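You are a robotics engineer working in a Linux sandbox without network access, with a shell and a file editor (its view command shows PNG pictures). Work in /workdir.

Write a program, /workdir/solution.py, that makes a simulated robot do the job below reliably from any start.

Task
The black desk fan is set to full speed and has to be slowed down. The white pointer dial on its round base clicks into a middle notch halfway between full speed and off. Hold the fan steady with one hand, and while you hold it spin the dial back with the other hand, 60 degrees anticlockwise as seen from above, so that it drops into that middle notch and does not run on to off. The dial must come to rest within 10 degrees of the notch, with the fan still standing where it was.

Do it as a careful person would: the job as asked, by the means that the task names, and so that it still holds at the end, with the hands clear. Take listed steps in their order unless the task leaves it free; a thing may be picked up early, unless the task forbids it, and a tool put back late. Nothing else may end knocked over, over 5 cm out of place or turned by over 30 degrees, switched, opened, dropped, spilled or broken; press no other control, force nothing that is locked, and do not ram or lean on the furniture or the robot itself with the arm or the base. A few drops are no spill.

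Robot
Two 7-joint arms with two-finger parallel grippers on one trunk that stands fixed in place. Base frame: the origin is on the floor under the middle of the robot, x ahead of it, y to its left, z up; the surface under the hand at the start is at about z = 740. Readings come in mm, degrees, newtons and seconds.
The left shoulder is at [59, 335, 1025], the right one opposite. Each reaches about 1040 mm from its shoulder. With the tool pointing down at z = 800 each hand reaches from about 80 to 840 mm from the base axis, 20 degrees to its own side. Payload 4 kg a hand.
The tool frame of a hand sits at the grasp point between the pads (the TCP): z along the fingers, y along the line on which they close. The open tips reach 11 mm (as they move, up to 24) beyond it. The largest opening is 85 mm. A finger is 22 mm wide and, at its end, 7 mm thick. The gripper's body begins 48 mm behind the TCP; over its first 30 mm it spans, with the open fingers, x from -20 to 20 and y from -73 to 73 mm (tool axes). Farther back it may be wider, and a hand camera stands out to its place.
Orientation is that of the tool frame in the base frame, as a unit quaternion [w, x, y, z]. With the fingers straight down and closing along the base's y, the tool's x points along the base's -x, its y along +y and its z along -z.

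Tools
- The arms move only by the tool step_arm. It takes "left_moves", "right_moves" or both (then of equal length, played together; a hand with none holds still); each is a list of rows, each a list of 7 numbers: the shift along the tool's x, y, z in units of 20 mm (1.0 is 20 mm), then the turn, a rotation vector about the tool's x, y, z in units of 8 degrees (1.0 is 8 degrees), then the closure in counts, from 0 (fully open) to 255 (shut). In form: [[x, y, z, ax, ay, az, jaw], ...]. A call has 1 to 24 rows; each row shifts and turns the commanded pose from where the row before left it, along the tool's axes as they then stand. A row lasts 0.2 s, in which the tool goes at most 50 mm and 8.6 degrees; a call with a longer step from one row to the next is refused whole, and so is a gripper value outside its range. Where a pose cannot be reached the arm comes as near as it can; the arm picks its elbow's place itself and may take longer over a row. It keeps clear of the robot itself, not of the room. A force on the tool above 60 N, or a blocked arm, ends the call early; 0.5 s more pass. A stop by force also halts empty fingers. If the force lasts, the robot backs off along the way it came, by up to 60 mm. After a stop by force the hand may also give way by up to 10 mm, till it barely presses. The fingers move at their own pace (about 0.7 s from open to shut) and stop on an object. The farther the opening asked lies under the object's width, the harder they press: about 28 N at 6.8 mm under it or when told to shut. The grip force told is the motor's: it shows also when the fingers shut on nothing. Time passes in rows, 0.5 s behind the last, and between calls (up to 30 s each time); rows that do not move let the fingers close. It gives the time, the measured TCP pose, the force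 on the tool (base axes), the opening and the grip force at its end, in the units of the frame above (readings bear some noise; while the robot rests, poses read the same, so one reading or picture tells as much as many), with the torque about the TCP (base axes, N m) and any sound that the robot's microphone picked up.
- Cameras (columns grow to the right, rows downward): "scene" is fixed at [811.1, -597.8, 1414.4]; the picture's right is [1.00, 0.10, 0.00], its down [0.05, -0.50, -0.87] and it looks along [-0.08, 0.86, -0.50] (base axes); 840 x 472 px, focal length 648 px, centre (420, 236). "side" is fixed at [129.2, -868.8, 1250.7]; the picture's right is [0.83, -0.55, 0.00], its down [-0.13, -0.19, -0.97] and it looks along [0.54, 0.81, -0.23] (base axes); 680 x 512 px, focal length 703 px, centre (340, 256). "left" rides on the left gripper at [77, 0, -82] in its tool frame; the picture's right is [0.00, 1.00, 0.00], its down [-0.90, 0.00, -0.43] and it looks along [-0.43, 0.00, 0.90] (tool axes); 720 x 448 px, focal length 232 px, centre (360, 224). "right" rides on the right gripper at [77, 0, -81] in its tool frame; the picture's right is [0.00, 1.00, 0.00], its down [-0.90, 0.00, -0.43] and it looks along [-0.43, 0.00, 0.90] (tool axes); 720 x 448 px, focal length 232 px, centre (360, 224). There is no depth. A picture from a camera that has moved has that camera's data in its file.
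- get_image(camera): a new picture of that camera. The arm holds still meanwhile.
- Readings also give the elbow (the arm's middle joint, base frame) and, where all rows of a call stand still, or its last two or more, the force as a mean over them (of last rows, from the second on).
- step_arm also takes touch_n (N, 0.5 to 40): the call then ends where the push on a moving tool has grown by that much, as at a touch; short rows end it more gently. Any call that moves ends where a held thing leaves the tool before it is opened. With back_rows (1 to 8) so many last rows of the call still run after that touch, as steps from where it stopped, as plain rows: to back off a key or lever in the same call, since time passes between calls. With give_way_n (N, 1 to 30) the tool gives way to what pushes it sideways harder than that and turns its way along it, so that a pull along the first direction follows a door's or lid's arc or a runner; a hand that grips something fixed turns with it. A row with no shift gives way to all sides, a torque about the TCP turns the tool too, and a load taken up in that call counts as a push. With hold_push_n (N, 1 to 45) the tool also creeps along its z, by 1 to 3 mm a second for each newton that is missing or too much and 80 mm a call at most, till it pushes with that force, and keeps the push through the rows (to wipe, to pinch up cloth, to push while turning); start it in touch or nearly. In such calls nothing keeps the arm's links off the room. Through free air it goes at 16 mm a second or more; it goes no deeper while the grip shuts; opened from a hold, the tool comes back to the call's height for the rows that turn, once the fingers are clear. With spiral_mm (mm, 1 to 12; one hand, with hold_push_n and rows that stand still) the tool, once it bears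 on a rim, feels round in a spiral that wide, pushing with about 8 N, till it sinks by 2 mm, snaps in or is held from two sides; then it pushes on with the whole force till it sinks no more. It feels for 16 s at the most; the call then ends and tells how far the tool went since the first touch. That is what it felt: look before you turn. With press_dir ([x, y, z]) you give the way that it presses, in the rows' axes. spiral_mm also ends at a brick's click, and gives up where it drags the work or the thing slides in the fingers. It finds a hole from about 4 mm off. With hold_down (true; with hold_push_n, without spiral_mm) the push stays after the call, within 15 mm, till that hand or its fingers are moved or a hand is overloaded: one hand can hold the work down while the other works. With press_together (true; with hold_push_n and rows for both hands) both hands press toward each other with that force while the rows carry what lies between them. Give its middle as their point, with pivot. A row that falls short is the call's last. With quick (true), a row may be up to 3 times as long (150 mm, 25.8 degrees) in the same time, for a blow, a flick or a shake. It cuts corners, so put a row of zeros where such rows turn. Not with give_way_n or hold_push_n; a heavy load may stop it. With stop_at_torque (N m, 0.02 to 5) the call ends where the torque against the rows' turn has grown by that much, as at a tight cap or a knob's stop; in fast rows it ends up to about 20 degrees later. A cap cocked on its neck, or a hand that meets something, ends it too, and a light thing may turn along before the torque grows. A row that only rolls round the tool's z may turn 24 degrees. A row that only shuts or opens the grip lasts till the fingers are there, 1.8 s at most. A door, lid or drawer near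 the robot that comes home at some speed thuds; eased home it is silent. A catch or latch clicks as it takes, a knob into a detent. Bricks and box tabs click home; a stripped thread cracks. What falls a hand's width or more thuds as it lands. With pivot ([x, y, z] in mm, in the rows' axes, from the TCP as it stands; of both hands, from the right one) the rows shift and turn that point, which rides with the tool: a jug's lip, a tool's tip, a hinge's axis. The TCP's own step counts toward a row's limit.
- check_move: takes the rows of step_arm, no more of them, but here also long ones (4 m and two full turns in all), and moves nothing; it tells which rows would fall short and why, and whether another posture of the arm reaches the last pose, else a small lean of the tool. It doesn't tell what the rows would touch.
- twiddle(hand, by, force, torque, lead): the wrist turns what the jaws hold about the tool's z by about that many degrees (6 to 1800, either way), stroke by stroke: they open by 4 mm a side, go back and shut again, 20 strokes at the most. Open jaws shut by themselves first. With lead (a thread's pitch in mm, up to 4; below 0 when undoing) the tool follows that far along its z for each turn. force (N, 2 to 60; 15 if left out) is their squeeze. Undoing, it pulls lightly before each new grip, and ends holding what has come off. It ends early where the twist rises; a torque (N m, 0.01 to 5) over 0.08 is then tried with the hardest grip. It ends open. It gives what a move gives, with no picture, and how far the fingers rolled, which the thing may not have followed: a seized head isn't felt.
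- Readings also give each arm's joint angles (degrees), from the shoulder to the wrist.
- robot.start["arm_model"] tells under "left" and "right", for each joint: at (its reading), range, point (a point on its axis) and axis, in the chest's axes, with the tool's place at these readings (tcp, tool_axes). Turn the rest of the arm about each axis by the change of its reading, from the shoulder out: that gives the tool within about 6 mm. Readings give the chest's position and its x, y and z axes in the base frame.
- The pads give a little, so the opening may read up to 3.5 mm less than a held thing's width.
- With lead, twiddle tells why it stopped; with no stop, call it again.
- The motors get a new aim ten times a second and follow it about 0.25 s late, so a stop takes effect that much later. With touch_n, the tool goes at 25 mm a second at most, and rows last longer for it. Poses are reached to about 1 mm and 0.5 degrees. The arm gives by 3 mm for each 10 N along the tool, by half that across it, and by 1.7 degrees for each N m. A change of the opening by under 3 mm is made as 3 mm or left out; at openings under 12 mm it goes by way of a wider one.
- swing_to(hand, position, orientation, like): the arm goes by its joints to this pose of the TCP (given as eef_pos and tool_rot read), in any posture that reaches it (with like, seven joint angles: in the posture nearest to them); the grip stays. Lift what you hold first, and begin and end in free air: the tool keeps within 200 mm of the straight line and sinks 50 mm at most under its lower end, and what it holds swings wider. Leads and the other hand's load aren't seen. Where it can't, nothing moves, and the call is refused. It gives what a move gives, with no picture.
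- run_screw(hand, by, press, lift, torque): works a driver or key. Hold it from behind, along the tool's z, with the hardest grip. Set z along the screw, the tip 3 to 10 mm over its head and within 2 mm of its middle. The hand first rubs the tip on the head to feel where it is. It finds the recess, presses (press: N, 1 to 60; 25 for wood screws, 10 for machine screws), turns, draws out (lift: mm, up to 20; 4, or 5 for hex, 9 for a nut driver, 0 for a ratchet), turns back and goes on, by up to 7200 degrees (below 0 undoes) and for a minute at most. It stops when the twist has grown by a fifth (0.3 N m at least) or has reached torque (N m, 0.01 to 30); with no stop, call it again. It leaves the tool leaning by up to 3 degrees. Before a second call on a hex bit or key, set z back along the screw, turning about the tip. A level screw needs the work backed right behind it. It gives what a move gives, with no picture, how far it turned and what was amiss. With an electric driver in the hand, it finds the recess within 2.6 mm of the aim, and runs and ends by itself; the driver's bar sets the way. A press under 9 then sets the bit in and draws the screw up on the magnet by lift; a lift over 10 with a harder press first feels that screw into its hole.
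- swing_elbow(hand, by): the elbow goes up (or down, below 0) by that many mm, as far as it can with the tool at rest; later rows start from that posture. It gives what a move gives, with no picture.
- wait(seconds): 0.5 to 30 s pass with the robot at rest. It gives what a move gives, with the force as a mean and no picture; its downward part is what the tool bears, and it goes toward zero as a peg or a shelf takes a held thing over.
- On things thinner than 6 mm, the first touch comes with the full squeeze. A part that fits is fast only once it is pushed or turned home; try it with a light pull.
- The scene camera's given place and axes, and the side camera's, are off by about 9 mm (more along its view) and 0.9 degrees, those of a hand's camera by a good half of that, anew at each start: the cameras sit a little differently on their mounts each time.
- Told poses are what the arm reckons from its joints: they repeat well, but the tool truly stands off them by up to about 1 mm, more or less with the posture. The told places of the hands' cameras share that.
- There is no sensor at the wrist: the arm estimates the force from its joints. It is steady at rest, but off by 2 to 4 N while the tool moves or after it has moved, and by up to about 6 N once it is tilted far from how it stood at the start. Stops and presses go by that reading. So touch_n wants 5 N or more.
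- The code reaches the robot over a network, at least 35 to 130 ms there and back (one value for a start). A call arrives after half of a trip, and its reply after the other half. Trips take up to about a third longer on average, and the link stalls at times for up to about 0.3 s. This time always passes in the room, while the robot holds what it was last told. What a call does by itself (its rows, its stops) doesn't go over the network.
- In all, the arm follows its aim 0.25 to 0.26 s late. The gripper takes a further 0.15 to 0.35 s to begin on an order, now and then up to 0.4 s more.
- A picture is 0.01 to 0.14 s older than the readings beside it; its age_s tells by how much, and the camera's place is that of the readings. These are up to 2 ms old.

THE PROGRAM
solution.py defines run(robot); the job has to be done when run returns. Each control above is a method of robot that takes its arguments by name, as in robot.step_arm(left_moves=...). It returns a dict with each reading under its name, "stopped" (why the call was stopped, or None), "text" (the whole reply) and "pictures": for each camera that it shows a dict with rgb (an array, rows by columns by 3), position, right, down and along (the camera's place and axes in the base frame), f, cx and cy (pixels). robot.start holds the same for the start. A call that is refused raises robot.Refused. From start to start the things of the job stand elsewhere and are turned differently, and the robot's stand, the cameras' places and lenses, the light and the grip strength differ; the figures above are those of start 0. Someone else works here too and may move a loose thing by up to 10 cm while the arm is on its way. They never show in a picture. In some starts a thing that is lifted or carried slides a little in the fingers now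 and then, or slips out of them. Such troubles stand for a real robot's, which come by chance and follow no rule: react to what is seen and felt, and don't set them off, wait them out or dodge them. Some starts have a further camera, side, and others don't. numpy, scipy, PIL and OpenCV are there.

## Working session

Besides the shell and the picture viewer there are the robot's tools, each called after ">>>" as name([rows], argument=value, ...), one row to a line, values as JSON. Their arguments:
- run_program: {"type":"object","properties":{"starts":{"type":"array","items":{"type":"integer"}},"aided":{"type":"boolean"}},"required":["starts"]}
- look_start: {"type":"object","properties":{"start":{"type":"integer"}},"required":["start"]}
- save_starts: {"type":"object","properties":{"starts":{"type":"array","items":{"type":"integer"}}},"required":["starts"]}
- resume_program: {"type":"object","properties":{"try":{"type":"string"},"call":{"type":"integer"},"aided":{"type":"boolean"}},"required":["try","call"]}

Start 0 reads:
clock: 0.0
left_eef_pos: [483.7, 248.0, 1022.0]
left_tool_rot: [0.0, 0.0, 1.0, 0.0]
left_contact_force: [0.0, 0.0, 0.0]
left_moment: [0.0, 0.0, 0.0]
left_opening: 85.2
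left_finger_force: 0.1
left_joint angles: [-7.0, 20.2, -25.1, 88.4, 8.8, 73.4, 160.8]
left_elbow: [201.0, 353.3, 1421.0]
right_eef_pos: [514.7, -173.5, 1021.1]
right_tool_rot: [-0.001, 0.0, 1.0, 0.0]
right_contact_force: [0.0, 0.0, 0.0]
right_moment: [0.0, 0.0, 0.0]
right_opening: 85.2
right_finger_force: 0.0
right_joint angles: [-7.8, 31.6, -45.4, 78.1, 22.2, 79.5, 142.7]
right_elbow: [272.9, -365.9, 1386.0]
chest position: [-0.1, -0.0, 1024.8]
chest axes: [[1.0, -0.0002, 0.0], [0.0002, 1.0, 0.0], [0.0, 0.0, 1.0]]
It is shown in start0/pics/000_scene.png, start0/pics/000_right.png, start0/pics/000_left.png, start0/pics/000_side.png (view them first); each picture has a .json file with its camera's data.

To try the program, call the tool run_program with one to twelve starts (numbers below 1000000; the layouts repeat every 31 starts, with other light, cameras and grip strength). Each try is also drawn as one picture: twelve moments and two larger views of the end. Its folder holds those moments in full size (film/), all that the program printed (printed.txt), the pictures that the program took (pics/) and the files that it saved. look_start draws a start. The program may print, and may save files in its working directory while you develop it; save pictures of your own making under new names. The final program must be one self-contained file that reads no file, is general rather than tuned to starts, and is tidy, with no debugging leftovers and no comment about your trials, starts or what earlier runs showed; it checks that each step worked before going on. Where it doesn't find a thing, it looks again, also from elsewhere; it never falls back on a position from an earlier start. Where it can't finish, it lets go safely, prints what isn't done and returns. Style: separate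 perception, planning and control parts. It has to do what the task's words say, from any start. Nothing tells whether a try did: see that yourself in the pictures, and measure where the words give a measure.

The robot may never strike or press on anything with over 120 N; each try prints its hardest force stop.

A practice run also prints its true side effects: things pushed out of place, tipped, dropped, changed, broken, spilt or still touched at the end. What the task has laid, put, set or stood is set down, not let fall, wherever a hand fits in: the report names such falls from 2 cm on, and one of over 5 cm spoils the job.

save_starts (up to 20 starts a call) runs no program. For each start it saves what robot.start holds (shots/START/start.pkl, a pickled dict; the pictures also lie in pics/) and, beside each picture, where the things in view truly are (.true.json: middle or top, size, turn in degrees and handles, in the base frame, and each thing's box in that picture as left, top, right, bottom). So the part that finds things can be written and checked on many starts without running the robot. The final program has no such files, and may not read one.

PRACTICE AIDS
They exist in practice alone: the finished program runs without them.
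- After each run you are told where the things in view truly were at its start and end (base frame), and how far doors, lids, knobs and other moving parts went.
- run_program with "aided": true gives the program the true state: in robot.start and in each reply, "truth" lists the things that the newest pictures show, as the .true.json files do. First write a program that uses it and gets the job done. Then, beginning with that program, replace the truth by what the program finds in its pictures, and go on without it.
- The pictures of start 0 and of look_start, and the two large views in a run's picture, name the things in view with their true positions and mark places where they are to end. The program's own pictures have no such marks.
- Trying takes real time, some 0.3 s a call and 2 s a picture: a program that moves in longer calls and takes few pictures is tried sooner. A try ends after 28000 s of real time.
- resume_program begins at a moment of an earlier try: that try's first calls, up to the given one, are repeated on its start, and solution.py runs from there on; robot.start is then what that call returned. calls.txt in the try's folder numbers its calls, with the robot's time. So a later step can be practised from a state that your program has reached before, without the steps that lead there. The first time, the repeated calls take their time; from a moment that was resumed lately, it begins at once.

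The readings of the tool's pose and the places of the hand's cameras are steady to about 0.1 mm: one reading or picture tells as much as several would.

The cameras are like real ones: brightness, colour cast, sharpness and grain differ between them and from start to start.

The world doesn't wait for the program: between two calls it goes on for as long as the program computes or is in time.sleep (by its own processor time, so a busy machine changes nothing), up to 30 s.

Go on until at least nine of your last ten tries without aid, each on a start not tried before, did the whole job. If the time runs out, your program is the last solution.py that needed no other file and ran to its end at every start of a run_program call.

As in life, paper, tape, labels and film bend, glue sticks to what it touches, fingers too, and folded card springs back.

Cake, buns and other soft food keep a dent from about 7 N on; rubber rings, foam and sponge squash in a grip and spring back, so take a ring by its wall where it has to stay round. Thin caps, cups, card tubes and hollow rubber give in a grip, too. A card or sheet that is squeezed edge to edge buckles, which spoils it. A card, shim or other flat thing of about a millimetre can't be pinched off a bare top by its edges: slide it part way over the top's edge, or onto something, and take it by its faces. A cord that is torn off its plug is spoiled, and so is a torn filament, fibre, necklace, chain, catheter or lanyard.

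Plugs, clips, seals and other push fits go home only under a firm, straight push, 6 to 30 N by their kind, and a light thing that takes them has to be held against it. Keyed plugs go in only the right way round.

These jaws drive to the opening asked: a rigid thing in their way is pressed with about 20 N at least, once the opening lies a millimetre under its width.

```bash
cd /workdir; ls -laR . | head -50; for f in start0/pics/*.json; do echo $f; cat $f; echo; done; nproc; python3 -c "import numpy, scipy, cv2, PIL; print(numpy.__version__, scipy.__version__, cv2.__version__, PIL.__version__)"
```

```text
.:
total 16
drwxr-xr-x  4 agent agent 4096 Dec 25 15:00 .
drwxr-xr-x 22 root  root  4096 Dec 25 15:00 ..
drwxr-xr-x  2 agent agent 4096 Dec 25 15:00 pics
drwxr-xr-x  3 agent agent 4096 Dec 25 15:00 start0

./pics:
total 8
drwxr-xr-x 2 agent agent 4096 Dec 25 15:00 .
drwxr-xr-x 4 agent agent 4096 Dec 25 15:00 ..

./start0:
total 12
drwxr-xr-x 3 agent agent 4096 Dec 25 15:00 .
drwxr-xr-x 4 agent agent 4096 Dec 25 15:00 ..
drwxr-xr-x 2 agent agent 4096 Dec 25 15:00 pics

./start0/pics:
total 1924
drwxr-xr-x 2 agent agent   4096 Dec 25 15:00 .
drwxr-xr-x 3 agent agent   4096 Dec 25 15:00 ..
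-rw-r--r-- 1 agent agent    195 Jan  1  1970 000_left.json
-rw-r--r-- 1 agent agent 415438 Jan  1  1970 000_left.png
-rw-r--r-- 1 agent agent    191 Jan  1  1970 000_right.json
-rw-r--r-- 1 agent agent 473221 Jan  1  1970 000_right.png
-rw-r--r-- 1 agent agent    195 Jan  1  1970 000_scene.json
-rw-r--r-- 1 agent agent 575227 Jan  1  1970 000_scene.png
-rw-r--r-- 1 agent agent    196 Jan  1  1970 000_side.json
-rw-r--r-- 1 agent agent 473352 Jan  1  1970 000_side.png
start0/pics/000_left.json
{"position": [407.7, 247.3, 1104.2], "right": [0.0009, 1.0, -0.0002], "down": [0.9021, -0.0007, 0.4316], "along": [0.4316, -0.0006, -0.9021], "f": 232.0, "cx": 360.0, "cy": 224.0, "age_s": 0.042}
start0/pics/000_right.json
{"position": [437.0, -173.9, 1102.5], "right": [-0.0003, 1.0, -0.0001], "down": [0.903, 0.0003, 0.4297], "along": [0.4297, -0.0, -0.903], "f": 232.0, "cx": 360.0, "cy": 224.0, "age_s": 0.047}
start0/pics/000_scene.json
{"position": [811.1, -597.8, 1414.4], "right": [0.9954, 0.0956, 0.0], "down": [0.0478, -0.498, -0.8658], "along": [-0.0828, 0.8619, -0.5003], "f": 648.4, "cx": 420.0, "cy": 236.0, "age_s": 0.052}
start0/pics/000_side.json
{"position": [129.2, -868.8, 1250.7], "right": [0.8347, -0.5507, 0.0], "down": [-0.1283, -0.1945, -0.9725], "along": [0.5356, 0.8117, -0.233], "f": 703.4, "cx": 340.0, "cy": 256.0, "age_s": 0.049}
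2
2.3.5 1.16.1 4.12.0 12.3.0
```

View /workdir/start0/pics/000_scene.png

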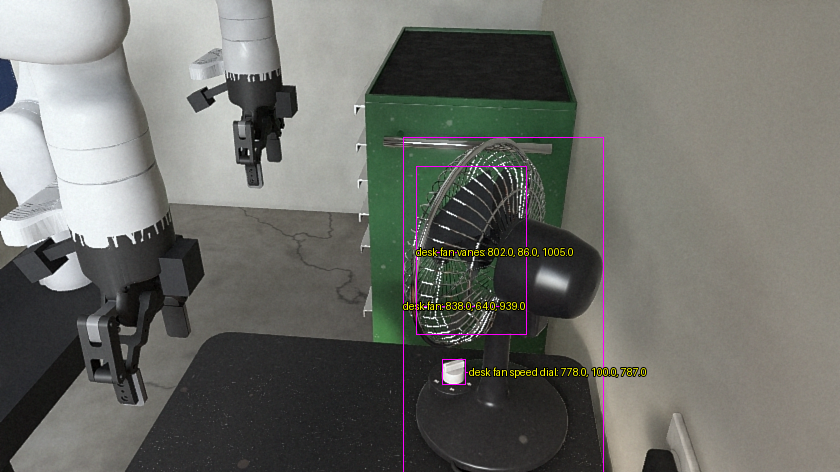

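View /workdir/start0/pics/000_right.png

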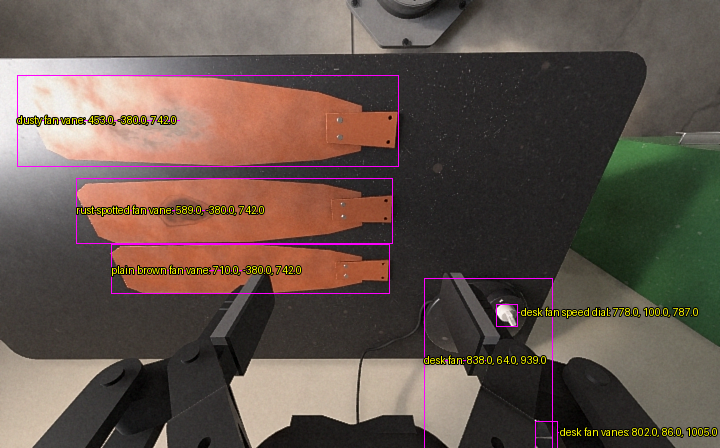

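View /workdir/start0/pics/000_left.png

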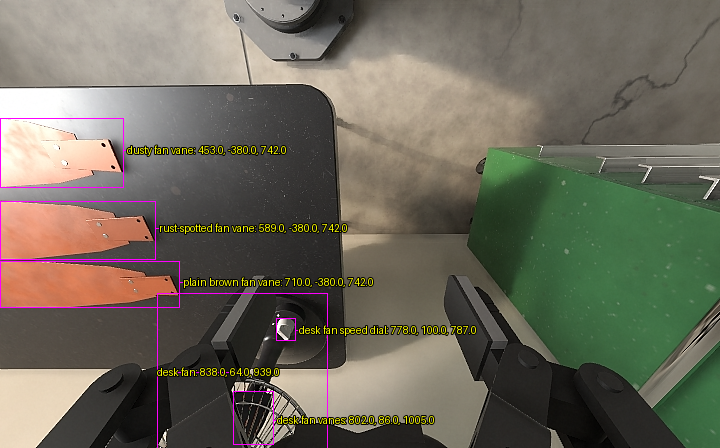

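View /workdir/start0/pics/000_side.png

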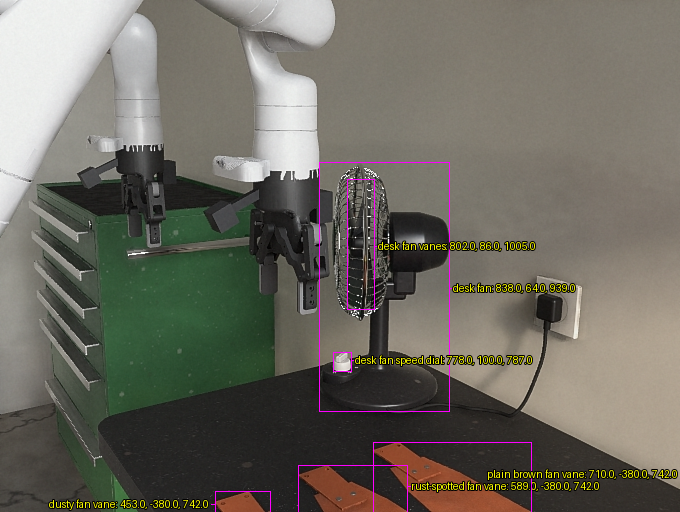

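>>> save_starts(starts=[0,1,2,3,4,5,6,7,8,9,10,11,12,13,14,15])

```text
shots/0: start.pkl, pics/000_scene.true.json, pics/000_right.true.json, pics/000_left.true.json, pics/000_side.true.json
shots/1: start.pkl, pics/000_scene.true.json, pics/000_right.true.json, pics/000_left.true.json, pics/000_side.true.json
shots/2: start.pkl, pics/000_scene.true.json, pics/000_right.true.json, pics/000_left.true.json, pics/000_side.true.json
shots/3: start.pkl, pics/000_scene.true.json, pics/000_right.true.json, pics/000_left.true.json, pics/000_side.true.json
shots/4: start.pkl, pics/000_scene.true.json, pics/000_right.true.json, pics/000_left.true.json, pics/000_side.true.json
shots/5: start.pkl, pics/000_scene.true.json, pics/000_right.true.json, pics/000_left.true.json, pics/000_side.true.json
shots/6: start.pkl, pics/000_scene.true.json, pics/000_right.true.json, pics/000_left.true.json, pics/000_side.true.json
shots/7: start.pkl, pics/000_scene.true.json, pics/000_right.true.json, pics/000_left.true.json, pics/000_side.true.json
shots/8: start.pkl, pics/000_scene.true.json, pics/000_right.true.json, pics/000_left.true.json, pics/000_side.true.json
shots/9: start.pkl, pics/000_scene.true.json, pics/000_right.true.json, pics/000_left.true.json, pics/000_side.true.json
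shots/10: start.pkl, pics/000_scene.true.json, pics/000_right.true.json, pics/000_left.true.json, pics/000_side.true.json
shots/11: start.pkl, pics/000_scene.true.json, pics/000_right.true.json, pics/000_left.true.json, pics/000_side.true.json
shots/12: start.pkl, pics/000_scene.true.json, pics/000_right.true.json, pics/000_left.true.json, pics/000_side.true.json
shots/13: start.pkl, pics/000_scene.true.json, pics/000_right.true.json, pics/000_left.true.json, pics/000_side.true.json
shots/14: start.pkl, pics/000_scene.true.json, pics/000_right.true.json, pics/000_left.true.json, pics/000_side.true.json
shots/15: start.pkl, pics/000_scene.true.json, pics/000_right.true.json, pics/000_left.true.json, pics/000_side.true.json
```

```bash
cd /workdir; ls -R shots/0; cat shots/0/pics/000_scene.true.json; echo; python3 -c "
import pickle
d=pickle.load(open('shots/0/start.pkl','rb'))
for k,v in d.items():
    if k=='pictures':
        for c,p in v.items(): print(c,{a:(b if a!='rgb' else b.shape) for a,b in p.items()})
    else: print(k,repr(v))
"
```

```text
shots/0:
pics
start.pkl

shots/0/pics:
000_left.json
000_left.png
000_left.true.json
000_right.json
000_right.png
000_right.true.json
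000_scene.json
000_scene.png
000_scene.true.json
000_side.json
000_side.png
000_side.true.json
{"time_s": 0.0, "things": [{"name": "desk fan", "centre": [838.0, 64.0, 939.0], "size": [268.0, 220.0, 399.0], "yaw": -121.0, "tilt": 0, "foot_top_z": [740.0, 1139.0], "handles": [[834.0, 67.0, 877.0]], "box": [403, 137, 603, 472]}, {"name": "desk fan speed dial", "centre": [778.0, 100.0, 787.0], "handles": [[778.0, 100.0, 786.0]], "moves": "turns", "axis": [0.0, 0.0, -1.0], "pivot": [778.0, 100.0, 776.0], "now": 120.0, "shut_open": [0.0, 120.0], "box": [442, 359, 465, 384]}, {"name": "dusty fan vane", "centre": [453.0, -380.0, 742.0], "size": [520.0, 116.0, 5.0], "yaw": -92.0, "tilt": 0, "foot_top_z": [740.0, 745.0]}, {"name": "rust-spotted fan vane", "centre": [589.0, -380.0, 742.0], "size": [520.0, 116.0, 5.0], "yaw": -89.0, "tilt": 0, "foot_top_z": [740.0, 745.0]}, {"name": "desk fan vanes", "centre": [802.0, 86.0, 1005.0], "moves": "turns", "axis": [0.86, -0.51, 0.0], "pivot": [825.0, 72.0, 1005.0], "now": 48788.1, "shut_open": [0.0, 180.0], "box": [416, 166, 526, 334]}, {"name": "plain brown fan vane", "centre": [710.0, -380.0, 742.0], "size": [520.0, 116.0, 5.0], "yaw": -90.0, "tilt": 0, "foot_top_z": [740.0, 745.0]}]}
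stopped None
text 'clock: 0.0\nleft_eef_pos: [483.7, 248.0, 1022.0]\nleft_tool_rot: [0.0, 0.0, 1.0, 0.0]\nleft_contact_force: [0.0, 0.0, 0.0]\nleft_moment: [0.0, 0.0, 0.0]\nleft_opening: 85.2\nleft_finger_force: 0.1\nleft_joint angles: [-7.0, 20.2, -25.1, 88.4, 8.8, 73.4, 160.8]\nleft_elbow: [201.0, 353.3, 1421.0]\nright_eef_pos: [514.7, -173.5, 1021.1]\nright_tool_rot: [-0.001, 0.0, 1.0, 0.0]\nright_contact_force: [0.0, 0.0, 0.0]\nright_moment: [0.0, 0.0, 0.0]\nright_opening: 85.2\nright_finger_force: 0.0\nright_joint angles: [-7.8, 31.6, -45.4, 78.1, 22.2, 79.5, 142.7]\nright_elbow: [272.9, -365.9, 1386.0]\nchest position: [-0.1, -0.0, 1024.8]\nchest axes: [[1.0, -0.0002, 0.0], [0.0002, 1.0, 0.0], [0.0, 0.0, 1.0]]'
clock 0.0
left_eef_pos [483.7, 248.0, 1022.0]
left_tool_rot [0.0, 0.0, 1.0, 0.0]
left_contact_force [0.0, 0.0, 0.0]
left_moment [0.0, 0.0, 0.0]
left_opening 85.2
left_finger_force 0.1
left_joint angles [-7.0, 20.2, -25.1, 88.4, 8.8, 73.4, 160.8]
left_elbow [201.0, 353.3, 1421.0]
right_eef_pos [514.7, -173.5, 1021.1]
right_tool_rot [-0.001, 0.0, 1.0, 0.0]
right_contact_force [0.0, 0.0, 0.0]
right_moment [0.0, 0.0, 0.0]
right_opening 85.2
right_finger_force 0.0
right_joint angles [-7.8, 31.6, -45.4, 78.1, 22.2, 79.5, 142.7]
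right_elbow [272.9, -365.9, 1386.0]
chest position [-0.1, -0.0, 1024.8]
chest axes [[1.0, -0.0002, 0.0], [0.0002, 1.0, 0.0], [0.0, 0.0, 1.0]]
scene {'position': array([ 811.1, -597.8, 1414.4]), 'right': array([0.9954, 0.0956, 0.    ]), 'down': array([ 0.0478, -0.498 , -0.8658]), 'along': array([-0.0828,  0.8619, -0.5003]), 'f': 648.4, 'cx': 420.0, 'cy': 236.0, 'age_s': 0.052, 'rgb': (472, 840, 3)}
right {'position': array([ 437. , -173.9, 1102.5]), 'right': array([-3.e-04,  1.e+00, -1.e-04]), 'down': array([9.030e-01, 3.000e-04, 4.297e-01]), 'along': array([ 0.4297, -0.    , -0.903 ]), 'f': 232.0, 'cx': 360.0, 'cy': 224.0, 'age_s': 0.047, 'rgb': (448, 720, 3)}
left {'position': array([ 407.7,  247.3, 1104.2]), 'right': array([ 9.e-04,  1.e+00, -2.e-04]), 'down': array([ 9.021e-01, -7.000e-04,  4.316e-01]), 'along': array([ 4.316e-01, -6.000e-04, -9.021e-01]), 'f': 232.0, 'cx': 360.0, 'cy': 224.0, 'age_s': 0.042, 'rgb': (448, 720, 3)}
side {'position': array([ 129.2, -868.8, 1250.7]), 'right': array([ 0.8347, -0.5507,  0.    ]), 'down': array([-0.1283, -0.1945, -0.9725]), 'along': array([ 0.5356,  0.8117, -0.233 ]), 'f': 703.4, 'cx': 340.0, 'cy': 256.0, 'age_s': 0.049, 'rgb': (512, 680, 3)}
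arm_model {'left': {'at': [-7.02, 20.24, -25.09, 88.36, 8.81, 73.38, 160.78], 'range': [[-175.0, 175.0], [-126.0, 126.0], [-175.0, 175.0], [2.0, 145.0], [-175.0, 175.0], [-117.0, 117.0], [-175.0, 175.0]], 'point': [[60.0, 330.0, -128.4], [59.3, 335.3, 0.0], [130.8, 350.6, 197.4], [201.2, 353.4, 395.7], [387.9, 281.5, 337.0], [483.7, 247.9, 306.7], [483.6, 247.8, 139.2]], 'axis': [[0.0, 0.0, -1.0], [-0.1222, 0.9925, 0.0], [0.3433, 0.0423, 0.9383], [0.2843, 0.9475, -0.1467], [0.9046, -0.3158, -0.2863], [0.3296, 0.9441, 0.0001], [-0.0002, 0.0002, -1.0]], 'slides': [False, False, False, False, False, False, False], 'tcp': [483.6, 247.8, -2.8], 'tool_axes': [[-1.0, 0.0004, 0.0002], [0.0004, 1.0, 0.0002], [-0.0002, 0.0002, -1.0]]}, 'right': {'at': [-7.76, 31.56, -45.43, 78.07, 22.18, 79.53, 142.66], 'range': [[-175.0, 175.0], [-126.0, 126.0], [-175.0, 175.0], [2.0, 145.0], [-175.0, 175.0], [-117.0, 117.0], [-175.0, 175.0]], 'point': [[60.0, -330.0, -128.4], [59.3, -335.3, 0.0], [167.5, -356.5, 179.3], [273.4, -366.4, 360.9], [433.0, -237.1, 325.1], [515.6, -173.7, 305.7], [515.1, -173.5, 138.2]], 'axis': [[0.0, 0.0, 1.0], [0.135, 0.9908, 0.0], [-0.5186, 0.0707, -0.8521], [-0.5066, 0.7774, 0.3729], [-0.7811, -0.5969, 0.1832], [-0.607, 0.7947, 0.0018], [0.0024, -0.0005, 1.0]], 'slides': [False, False, False, False, False, False, False], 'tcp': [514.8, -173.4, -3.8], 'tool_axes': [[-1.0, -0.0005, 0.0024], [-0.0005, 1.0, 0.0005], [-0.0024, 0.0005, -1.0]]}}
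```

>>> save_starts(starts=[16,17,18,19,20,21,22,23,24,25,26,27,28,29,30])

```text
shots/16: start.pkl, pics/000_scene.true.json, pics/000_right.true.json, pics/000_left.true.json, pics/000_side.true.json
shots/17: start.pkl, pics/000_scene.true.json, pics/000_right.true.json, pics/000_left.true.json, pics/000_side.true.json
shots/18: start.pkl, pics/000_scene.true.json, pics/000_right.true.json, pics/000_left.true.json, pics/000_side.true.json
shots/19: start.pkl, pics/000_scene.true.json, pics/000_right.true.json, pics/000_left.true.json, pics/000_side.true.json
shots/20: start.pkl, pics/000_scene.true.json, pics/000_right.true.json, pics/000_left.true.json, pics/000_side.true.json
shots/21: start.pkl, pics/000_scene.true.json, pics/000_right.true.json, pics/000_left.true.json, pics/000_side.true.json
shots/22: start.pkl, pics/000_scene.true.json, pics/000_right.true.json, pics/000_left.true.json, pics/000_side.true.json
shots/23: start.pkl, pics/000_scene.true.json, pics/000_right.true.json, pics/000_left.true.json, pics/000_side.true.json
shots/24: start.pkl, pics/000_scene.true.json, pics/000_right.true.json, pics/000_left.true.json, pics/000_side.true.json
shots/25: start.pkl, pics/000_scene.true.json, pics/000_right.true.json, pics/000_left.true.json, pics/000_side.true.json
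shots/26: start.pkl, pics/000_scene.true.json, pics/000_right.true.json, pics/000_left.true.json, pics/000_side.true.json
shots/27: start.pkl, pics/000_scene.true.json, pics/000_right.true.json, pics/000_left.true.json, pics/000_side.true.json
shots/28: start.pkl, pics/000_scene.true.json, pics/000_right.true.json, pics/000_left.true.json, pics/000_side.true.json
shots/29: start.pkl, pics/000_scene.true.json, pics/000_right.true.json, pics/000_left.true.json, pics/000_side.true.json
shots/30: start.pkl, pics/000_scene.true.json, pics/000_right.true.json, pics/000_left.true.json, pics/000_side.true.json
```

```bash
cd /workdir; cat > tools_tab.py <<'E'
import pickle, json, glob, numpy as np, os
for s in sorted(int(x) for x in os.listdir('shots')):
    d=pickle.load(open(f'shots/{s}/start.pkl','rb'))
    th={}
    seen=[]
    for c in d['pictures']:
        t=json.load(open(f'shots/{s}/pics/000_{c}.true.json'))
        for x in t['things']:
            th.setdefault(x['name'],x)
            if 'dial' in x['name'] and 'box' in x: seen.append(c)
    f=th.get('desk fan'); k=th.get('desk fan speed dial')
    print(s,f['centre'],f['size'],f['yaw'],f['foot_top_z'],f['handles'],k and (k['centre'],k['pivot'],k['now']),seen,list(d['pictures']), d['left_eef_pos'],d['right_eef_pos'],np.round(d['pictures']['scene']['position']),[n for n in th if 'desk fan' not in n and 'fan vane' not in n])
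E
python3 tools_tab.py
```

```text
0 [838.0, 64.0, 939.0] [268.0, 220.0, 399.0] -121.0 [740.0, 1139.0] [[834.0, 67.0, 877.0]] ([778.0, 100.0, 787.0], [778.0, 100.0, 776.0], 120.0) ['scene', 'right', 'left', 'side'] ['scene', 'right', 'left', 'side'] [483.7, 248.0, 1022.0] [514.7, -173.5, 1021.1] [ 811. -598. 1414.] []
1 [792.0, 26.0, 939.0] [268.0, 220.0, 399.0] -93.0 [740.0, 1139.0] [[787.0, 26.0, 877.0]] ([722.0, 30.0, 787.0], [722.0, 30.0, 776.0], 120.0) ['scene', 'side'] ['scene', 'right', 'left', 'side'] [502.8, 207.3, 1040.3] [521.2, -153.3, 1037.6] [ 719. -705. 1128.] []
2 [758.0, 27.0, 939.0] [268.0, 220.0, 399.0] -113.0 [740.0, 1139.0] [[754.0, 29.0, 877.0]] ([694.0, 54.0, 787.0], [694.0, 54.0, 776.0], 120.0) ['scene', 'right', 'side'] ['scene', 'right', 'left', 'side'] [467.6, 277.7, 1042.3] [503.2, -205.5, 1001.8] [ 700. -790. 1732.] []
3 [731.0, 101.0, 939.0] [268.0, 220.0, 399.0] -79.0 [740.0, 1139.0] [[726.0, 100.0, 877.0]] ([662.0, 87.0, 787.0], [662.0, 87.0, 776.0], 120.0) ['scene', 'right', 'left', 'side'] ['scene', 'right', 'left', 'side'] [486.4, 242.2, 1043.3] [443.3, -123.9, 1048.3] [ 643.  705. 1347.] []
4 [719.0, 172.0, 939.0] [268.0, 220.0, 399.0] -6.0 [740.0, 1139.0] [[718.0, 167.0, 877.0]] ([712.0, 102.0, 787.0], [712.0, 102.0, 776.0], 120.0) ['scene', 'side'] ['scene', 'right', 'left', 'side'] [450.9, 303.7, 1084.7] [450.9, -87.8, 1042.0] [ 327.  665. 1334.] []
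5 [775.0, 27.0, 939.0] [268.0, 220.0, 399.0] -141.0 [740.0, 1139.0] [[772.0, 31.0, 877.0]] ([731.0, 82.0, 787.0], [731.0, 82.0, 776.0], 120.0) ['scene', 'left', 'side'] ['scene', 'right', 'left', 'side'] [488.3, 238.6, 1069.2] [429.2, -165.2, 1084.4] [ 845. -549. 1484.] []
6 [699.0, 155.0, 939.0] [268.0, 220.0, 399.0] 7.0 [740.0, 1139.0] [[699.0, 150.0, 877.0]] ([707.0, 85.0, 787.0], [707.0, 85.0, 776.0], 120.0) ['scene', 'right', 'left', 'side'] ['scene', 'right', 'left', 'side'] [484.1, 247.0, 1043.1] [533.3, -104.6, 1019.4] [ 847.  648. 1361.] []
7 [771.0, 20.0, 939.0] [268.0, 220.0, 399.0] 11.0 [740.0, 1139.0] [[772.0, 15.0, 877.0]] ([785.0, -49.0, 787.0], [785.0, -49.0, 776.0], 120.0) ['scene', 'side'] ['scene', 'right', 'left', 'side'] [508.8, 189.8, 1026.1] [474.0, -265.9, 1087.3] [ 422.  453. 1504.] []
8 [780.0, 90.0, 939.0] [268.0, 220.0, 399.0] 164.0 [740.0, 1139.0] [[781.0, 95.0, 877.0]] ([799.0, 157.0, 787.0], [799.0, 157.0, 776.0], 120.0) ['scene', 'right', 'side'] ['scene', 'right', 'left', 'side'] [570.8, 345.7, 989.8] [512.5, -180.1, 1036.8] [ 793. -683. 1115.] []
9 [890.0, 77.0, 939.0] [268.0, 220.0, 399.0] -35.0 [740.0, 1139.0] [[887.0, 73.0, 877.0]] ([849.0, 20.0, 787.0], [849.0, 20.0, 776.0], 120.0) ['scene', 'right', 'left', 'side'] ['scene', 'right', 'left', 'side'] [477.6, 259.2, 1040.0] [500.0, -212.9, 1008.4] [ 752.  714. 1408.] []
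10 [567.0, 19.0, 939.0] [268.0, 220.0, 399.0] -62.0 [740.0, 1139.0] [[563.0, 17.0, 877.0]] ([505.0, -14.0, 787.0], [505.0, -14.0, 776.0], 120.0) ['scene', 'right', 'left', 'side'] ['scene', 'right', 'left', 'side'] [477.5, 258.9, 1011.5] [499.5, -213.2, 990.6] [ 781.  489. 1517.] []
11 [701.0, 53.0, 939.0] [268.0, 220.0, 399.0] -8.0 [740.0, 1139.0] [[700.0, 48.0, 877.0]] ([691.0, -17.0, 787.0], [691.0, -17.0, 776.0], 120.0) ['scene', 'right', 'left', 'side'] ['scene', 'right', 'left', 'side'] [473.5, 267.3, 1042.7] [506.0, -198.8, 1052.9] [ 415.  486. 1500.] []
12 [850.0, 101.0, 939.0] [268.0, 220.0, 399.0] 5.0 [740.0, 1139.0] [[850.0, 96.0, 877.0]] ([855.0, 31.0, 787.0], [855.0, 31.0, 776.0], 120.0) ['scene', 'right', 'side'] ['scene', 'right', 'left', 'side'] [457.6, 293.0, 1072.7] [447.7, -103.1, 1032.2] [ 588.  762. 1355.] []
13 [791.0, 52.0, 939.0] [268.0, 220.0, 399.0] -99.0 [740.0, 1139.0] [[786.0, 53.0, 877.0]] ([722.0, 63.0, 787.0], [722.0, 63.0, 776.0], 120.0) ['scene', 'left', 'side'] ['scene', 'right', 'left', 'side'] [548.6, 288.0, 985.9] [423.1, -179.8, 1085.6] [ 898. -558. 1427.] []
14 [794.0, 99.0, 939.0] [268.0, 220.0, 399.0] -97.0 [740.0, 1139.0] [[789.0, 100.0, 877.0]] ([724.0, 109.0, 787.0], [724.0, 109.0, 776.0], 120.0) ['scene', 'side'] ['scene', 'right', 'left', 'side'] [444.1, 311.5, 1070.8] [433.7, -153.2, 1090.3] [ 848. -557. 1412.] []
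15 [846.0, 56.0, 939.0] [268.0, 220.0, 399.0] -116.0 [740.0, 1139.0] [[842.0, 58.0, 877.0]] ([783.0, 87.0, 787.0], [783.0, 87.0, 776.0], 120.0) ['scene', 'right', 'left', 'side'] ['scene', 'right', 'left', 'side'] [459.3, 290.3, 1057.1] [507.0, -197.3, 993.0] [ 688. -613. 1441.] []
16 [798.0, 73.0, 939.0] [268.0, 220.0, 399.0] -167.0 [740.0, 1139.0] [[797.0, 78.0, 877.0]] ([782.0, 141.0, 787.0], [782.0, 141.0, 776.0], 120.0) ['scene', 'left', 'side'] ['scene', 'right', 'left', 'side'] [456.6, 294.8, 1051.8] [533.0, -106.4, 1025.4] [ 658. -552. 1400.] []
17 [907.0, 98.0, 939.0] [268.0, 220.0, 399.0] -8.0 [740.0, 1139.0] [[906.0, 93.0, 877.0]] ([897.0, 28.0, 787.0], [897.0, 28.0, 776.0], 120.0) ['scene', 'right', 'left', 'side'] ['scene', 'right', 'left', 'side'] [477.7, 259.3, 1041.3] [430.3, -161.2, 1071.6] [ 753.  712. 1462.] []
18 [802.0, 31.0, 939.0] [268.0, 220.0, 399.0] 15.0 [740.0, 1139.0] [[803.0, 26.0, 877.0]] ([820.0, -37.0, 787.0], [820.0, -37.0, 776.0], 120.0) ['scene', 'side'] ['scene', 'right', 'left', 'side'] [480.6, 253.3, 1017.7] [486.1, -243.5, 1053.2] [ 912.  608. 1437.] []
19 [779.0, 61.0, 939.0] [268.0, 220.0, 399.0] -125.0 [740.0, 1139.0] [[775.0, 64.0, 877.0]] ([721.0, 101.0, 787.0], [721.0, 101.0, 776.0], 120.0) ['scene', 'right', 'left', 'side'] ['scene', 'right', 'left', 'side'] [542.9, 362.9, 1021.0] [513.4, -178.6, 1012.7] [ 834.  665. 1502.] []
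20 [779.0, 136.0, 939.0] [268.0, 220.0, 399.0] -68.0 [740.0, 1139.0] [[774.0, 134.0, 877.0]] ([713.0, 110.0, 787.0], [713.0, 110.0, 776.0], 120.0) ['scene', 'left', 'side'] ['scene', 'right', 'left', 'side'] [525.8, 341.7, 993.2] [435.5, -148.1, 1072.4] [ 718. -474. 1527.] []
21 [727.0, 139.0, 939.0] [268.0, 220.0, 399.0] -11.0 [740.0, 1139.0] [[726.0, 134.0, 877.0]] ([714.0, 70.0, 787.0], [714.0, 70.0, 776.0], 120.0) ['scene', 'side'] ['scene', 'right', 'left', 'side'] [466.1, 280.0, 1057.5] [433.9, -151.7, 1058.5] [ 599.  679. 1411.] []
22 [860.0, 43.0, 939.0] [268.0, 220.0, 399.0] -172.0 [740.0, 1139.0] [[859.0, 48.0, 877.0]] ([850.0, 112.0, 787.0], [850.0, 112.0, 776.0], 120.0) ['scene', 'left', 'side'] ['scene', 'right', 'left', 'side'] [462.7, 284.8, 1055.3] [503.3, -205.0, 1006.8] [ 588. -492. 1565.] []
23 [794.0, 80.0, 939.0] [268.0, 220.0, 399.0] -98.0 [740.0, 1139.0] [[789.0, 81.0, 877.0]] ([724.0, 90.0, 787.0], [724.0, 90.0, 776.0], 120.0) ['scene', 'left', 'side'] ['scene', 'right', 'left', 'side'] [518.4, 340.2, 989.9] [441.3, -129.3, 1050.3] [ 826.  744. 1395.] []
24 [744.0, 145.0, 939.0] [268.0, 220.0, 399.0] 12.0 [740.0, 1139.0] [[745.0, 140.0, 877.0]] ([758.0, 76.0, 787.0], [758.0, 76.0, 776.0], 120.0) ['scene', 'right', 'side'] ['scene', 'right', 'left', 'side'] [476.8, 332.0, 1040.3] [446.1, -111.8, 1076.7] [-112. 1027. 1895.] []
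25 [823.0, -8.0, 939.0] [268.0, 220.0, 399.0] -170.0 [740.0, 1139.0] [[822.0, -3.0, 877.0]] ([811.0, 62.0, 787.0], [811.0, 62.0, 776.0], 120.0) ['scene', 'right', 'left', 'side'] ['scene', 'right', 'left', 'side'] [487.3, 242.0, 1021.3] [528.6, -229.7, 981.3] [ 632. -563. 1491.] []
26 [765.0, 135.0, 939.0] [268.0, 220.0, 399.0] -52.0 [740.0, 1139.0] [[761.0, 132.0, 877.0]] ([710.0, 92.0, 787.0], [710.0, 92.0, 776.0], 120.0) ['scene', 'right', 'side'] ['scene', 'right', 'left', 'side'] [474.5, 265.1, 1039.8] [448.9, -100.4, 1078.1] [ 862.  728. 1390.] []
27 [907.0, 25.0, 939.0] [268.0, 220.0, 399.0] 164.0 [740.0, 1139.0] [[909.0, 30.0, 877.0]] ([927.0, 92.0, 787.0], [927.0, 92.0, 776.0], 120.0) ['scene', 'right', 'left', 'side'] ['scene', 'right', 'left', 'side'] [425.8, 173.1, 1084.9] [442.3, -128.3, 1082.9] [ 450. -517. 1520.] []
28 [776.0, 89.0, 939.0] [268.0, 220.0, 399.0] -69.0 [740.0, 1139.0] [[771.0, 87.0, 877.0]] ([710.0, 64.0, 787.0], [710.0, 64.0, 776.0], 120.0) ['scene', 'left', 'side'] ['scene', 'right', 'left', 'side'] [422.5, 181.2, 1077.3] [428.3, -168.3, 1080.7] [ 890.  673. 1373.] []
29 [586.0, 72.0, 939.0] [268.0, 220.0, 399.0] -28.0 [740.0, 1139.0] [[584.0, 68.0, 877.0]] ([553.0, 10.0, 787.0], [553.0, 10.0, 776.0], 120.0) ['scene', 'right', 'left', 'side'] ['scene', 'right', 'left', 'side'] [477.1, 259.8, 1012.2] [520.1, -157.4, 1020.3] [ 465.  693. 1357.] []
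30 [714.0, 122.0, 939.0] [268.0, 220.0, 399.0] -39.0 [740.0, 1139.0] [[711.0, 118.0, 877.0]] ([670.0, 67.0, 787.0], [670.0, 67.0, 776.0], 120.0) ['scene', 'right', 'left', 'side'] ['scene', 'right', 'left', 'side'] [450.8, 303.2, 1050.5] [450.5, -92.5, 1055.9] [ 632.  669. 1483.] []
```

```bash
cd /workdir; mkdir -p view; cat > tools_sheet.py <<'E'
import pickle, json, numpy as np, sys
from PIL import Image, ImageDraw
cam=sys.argv[1]; ss=list(map(int,sys.argv[3:])); 
ims=[]
for s in ss:
    d=pickle.load(open(f'shots/{s}/start.pkl','rb'))
    im=Image.fromarray(d['pictures'][cam]['rgb']); im=im.resize((640,int(640*im.height/im.width)))
    ImageDraw.Draw(im).text((5,5),str(s),fill=(255,255,0))
    ims.append(im)
h=max(i.height for i in ims); n=3
S=Image.new('RGB',(640*n,h*((len(ims)+n-1)//n)))
for i,im in enumerate(ims): S.paste(im,(640*(i%n),h*(i//n)))
S.save(sys.argv[2])
E
python3 tools_sheet.py scene view/s1.png 1 2 3 4 5 6 7 8 9 10 11 12
python3 tools_sheet.py scene view/s2.png 13 14 15 16 17 18 19 20 21 22 23 24
python3 tools_sheet.py scene view/s3.png 25 26 27 28 29 30
```

```text
(no output)
```

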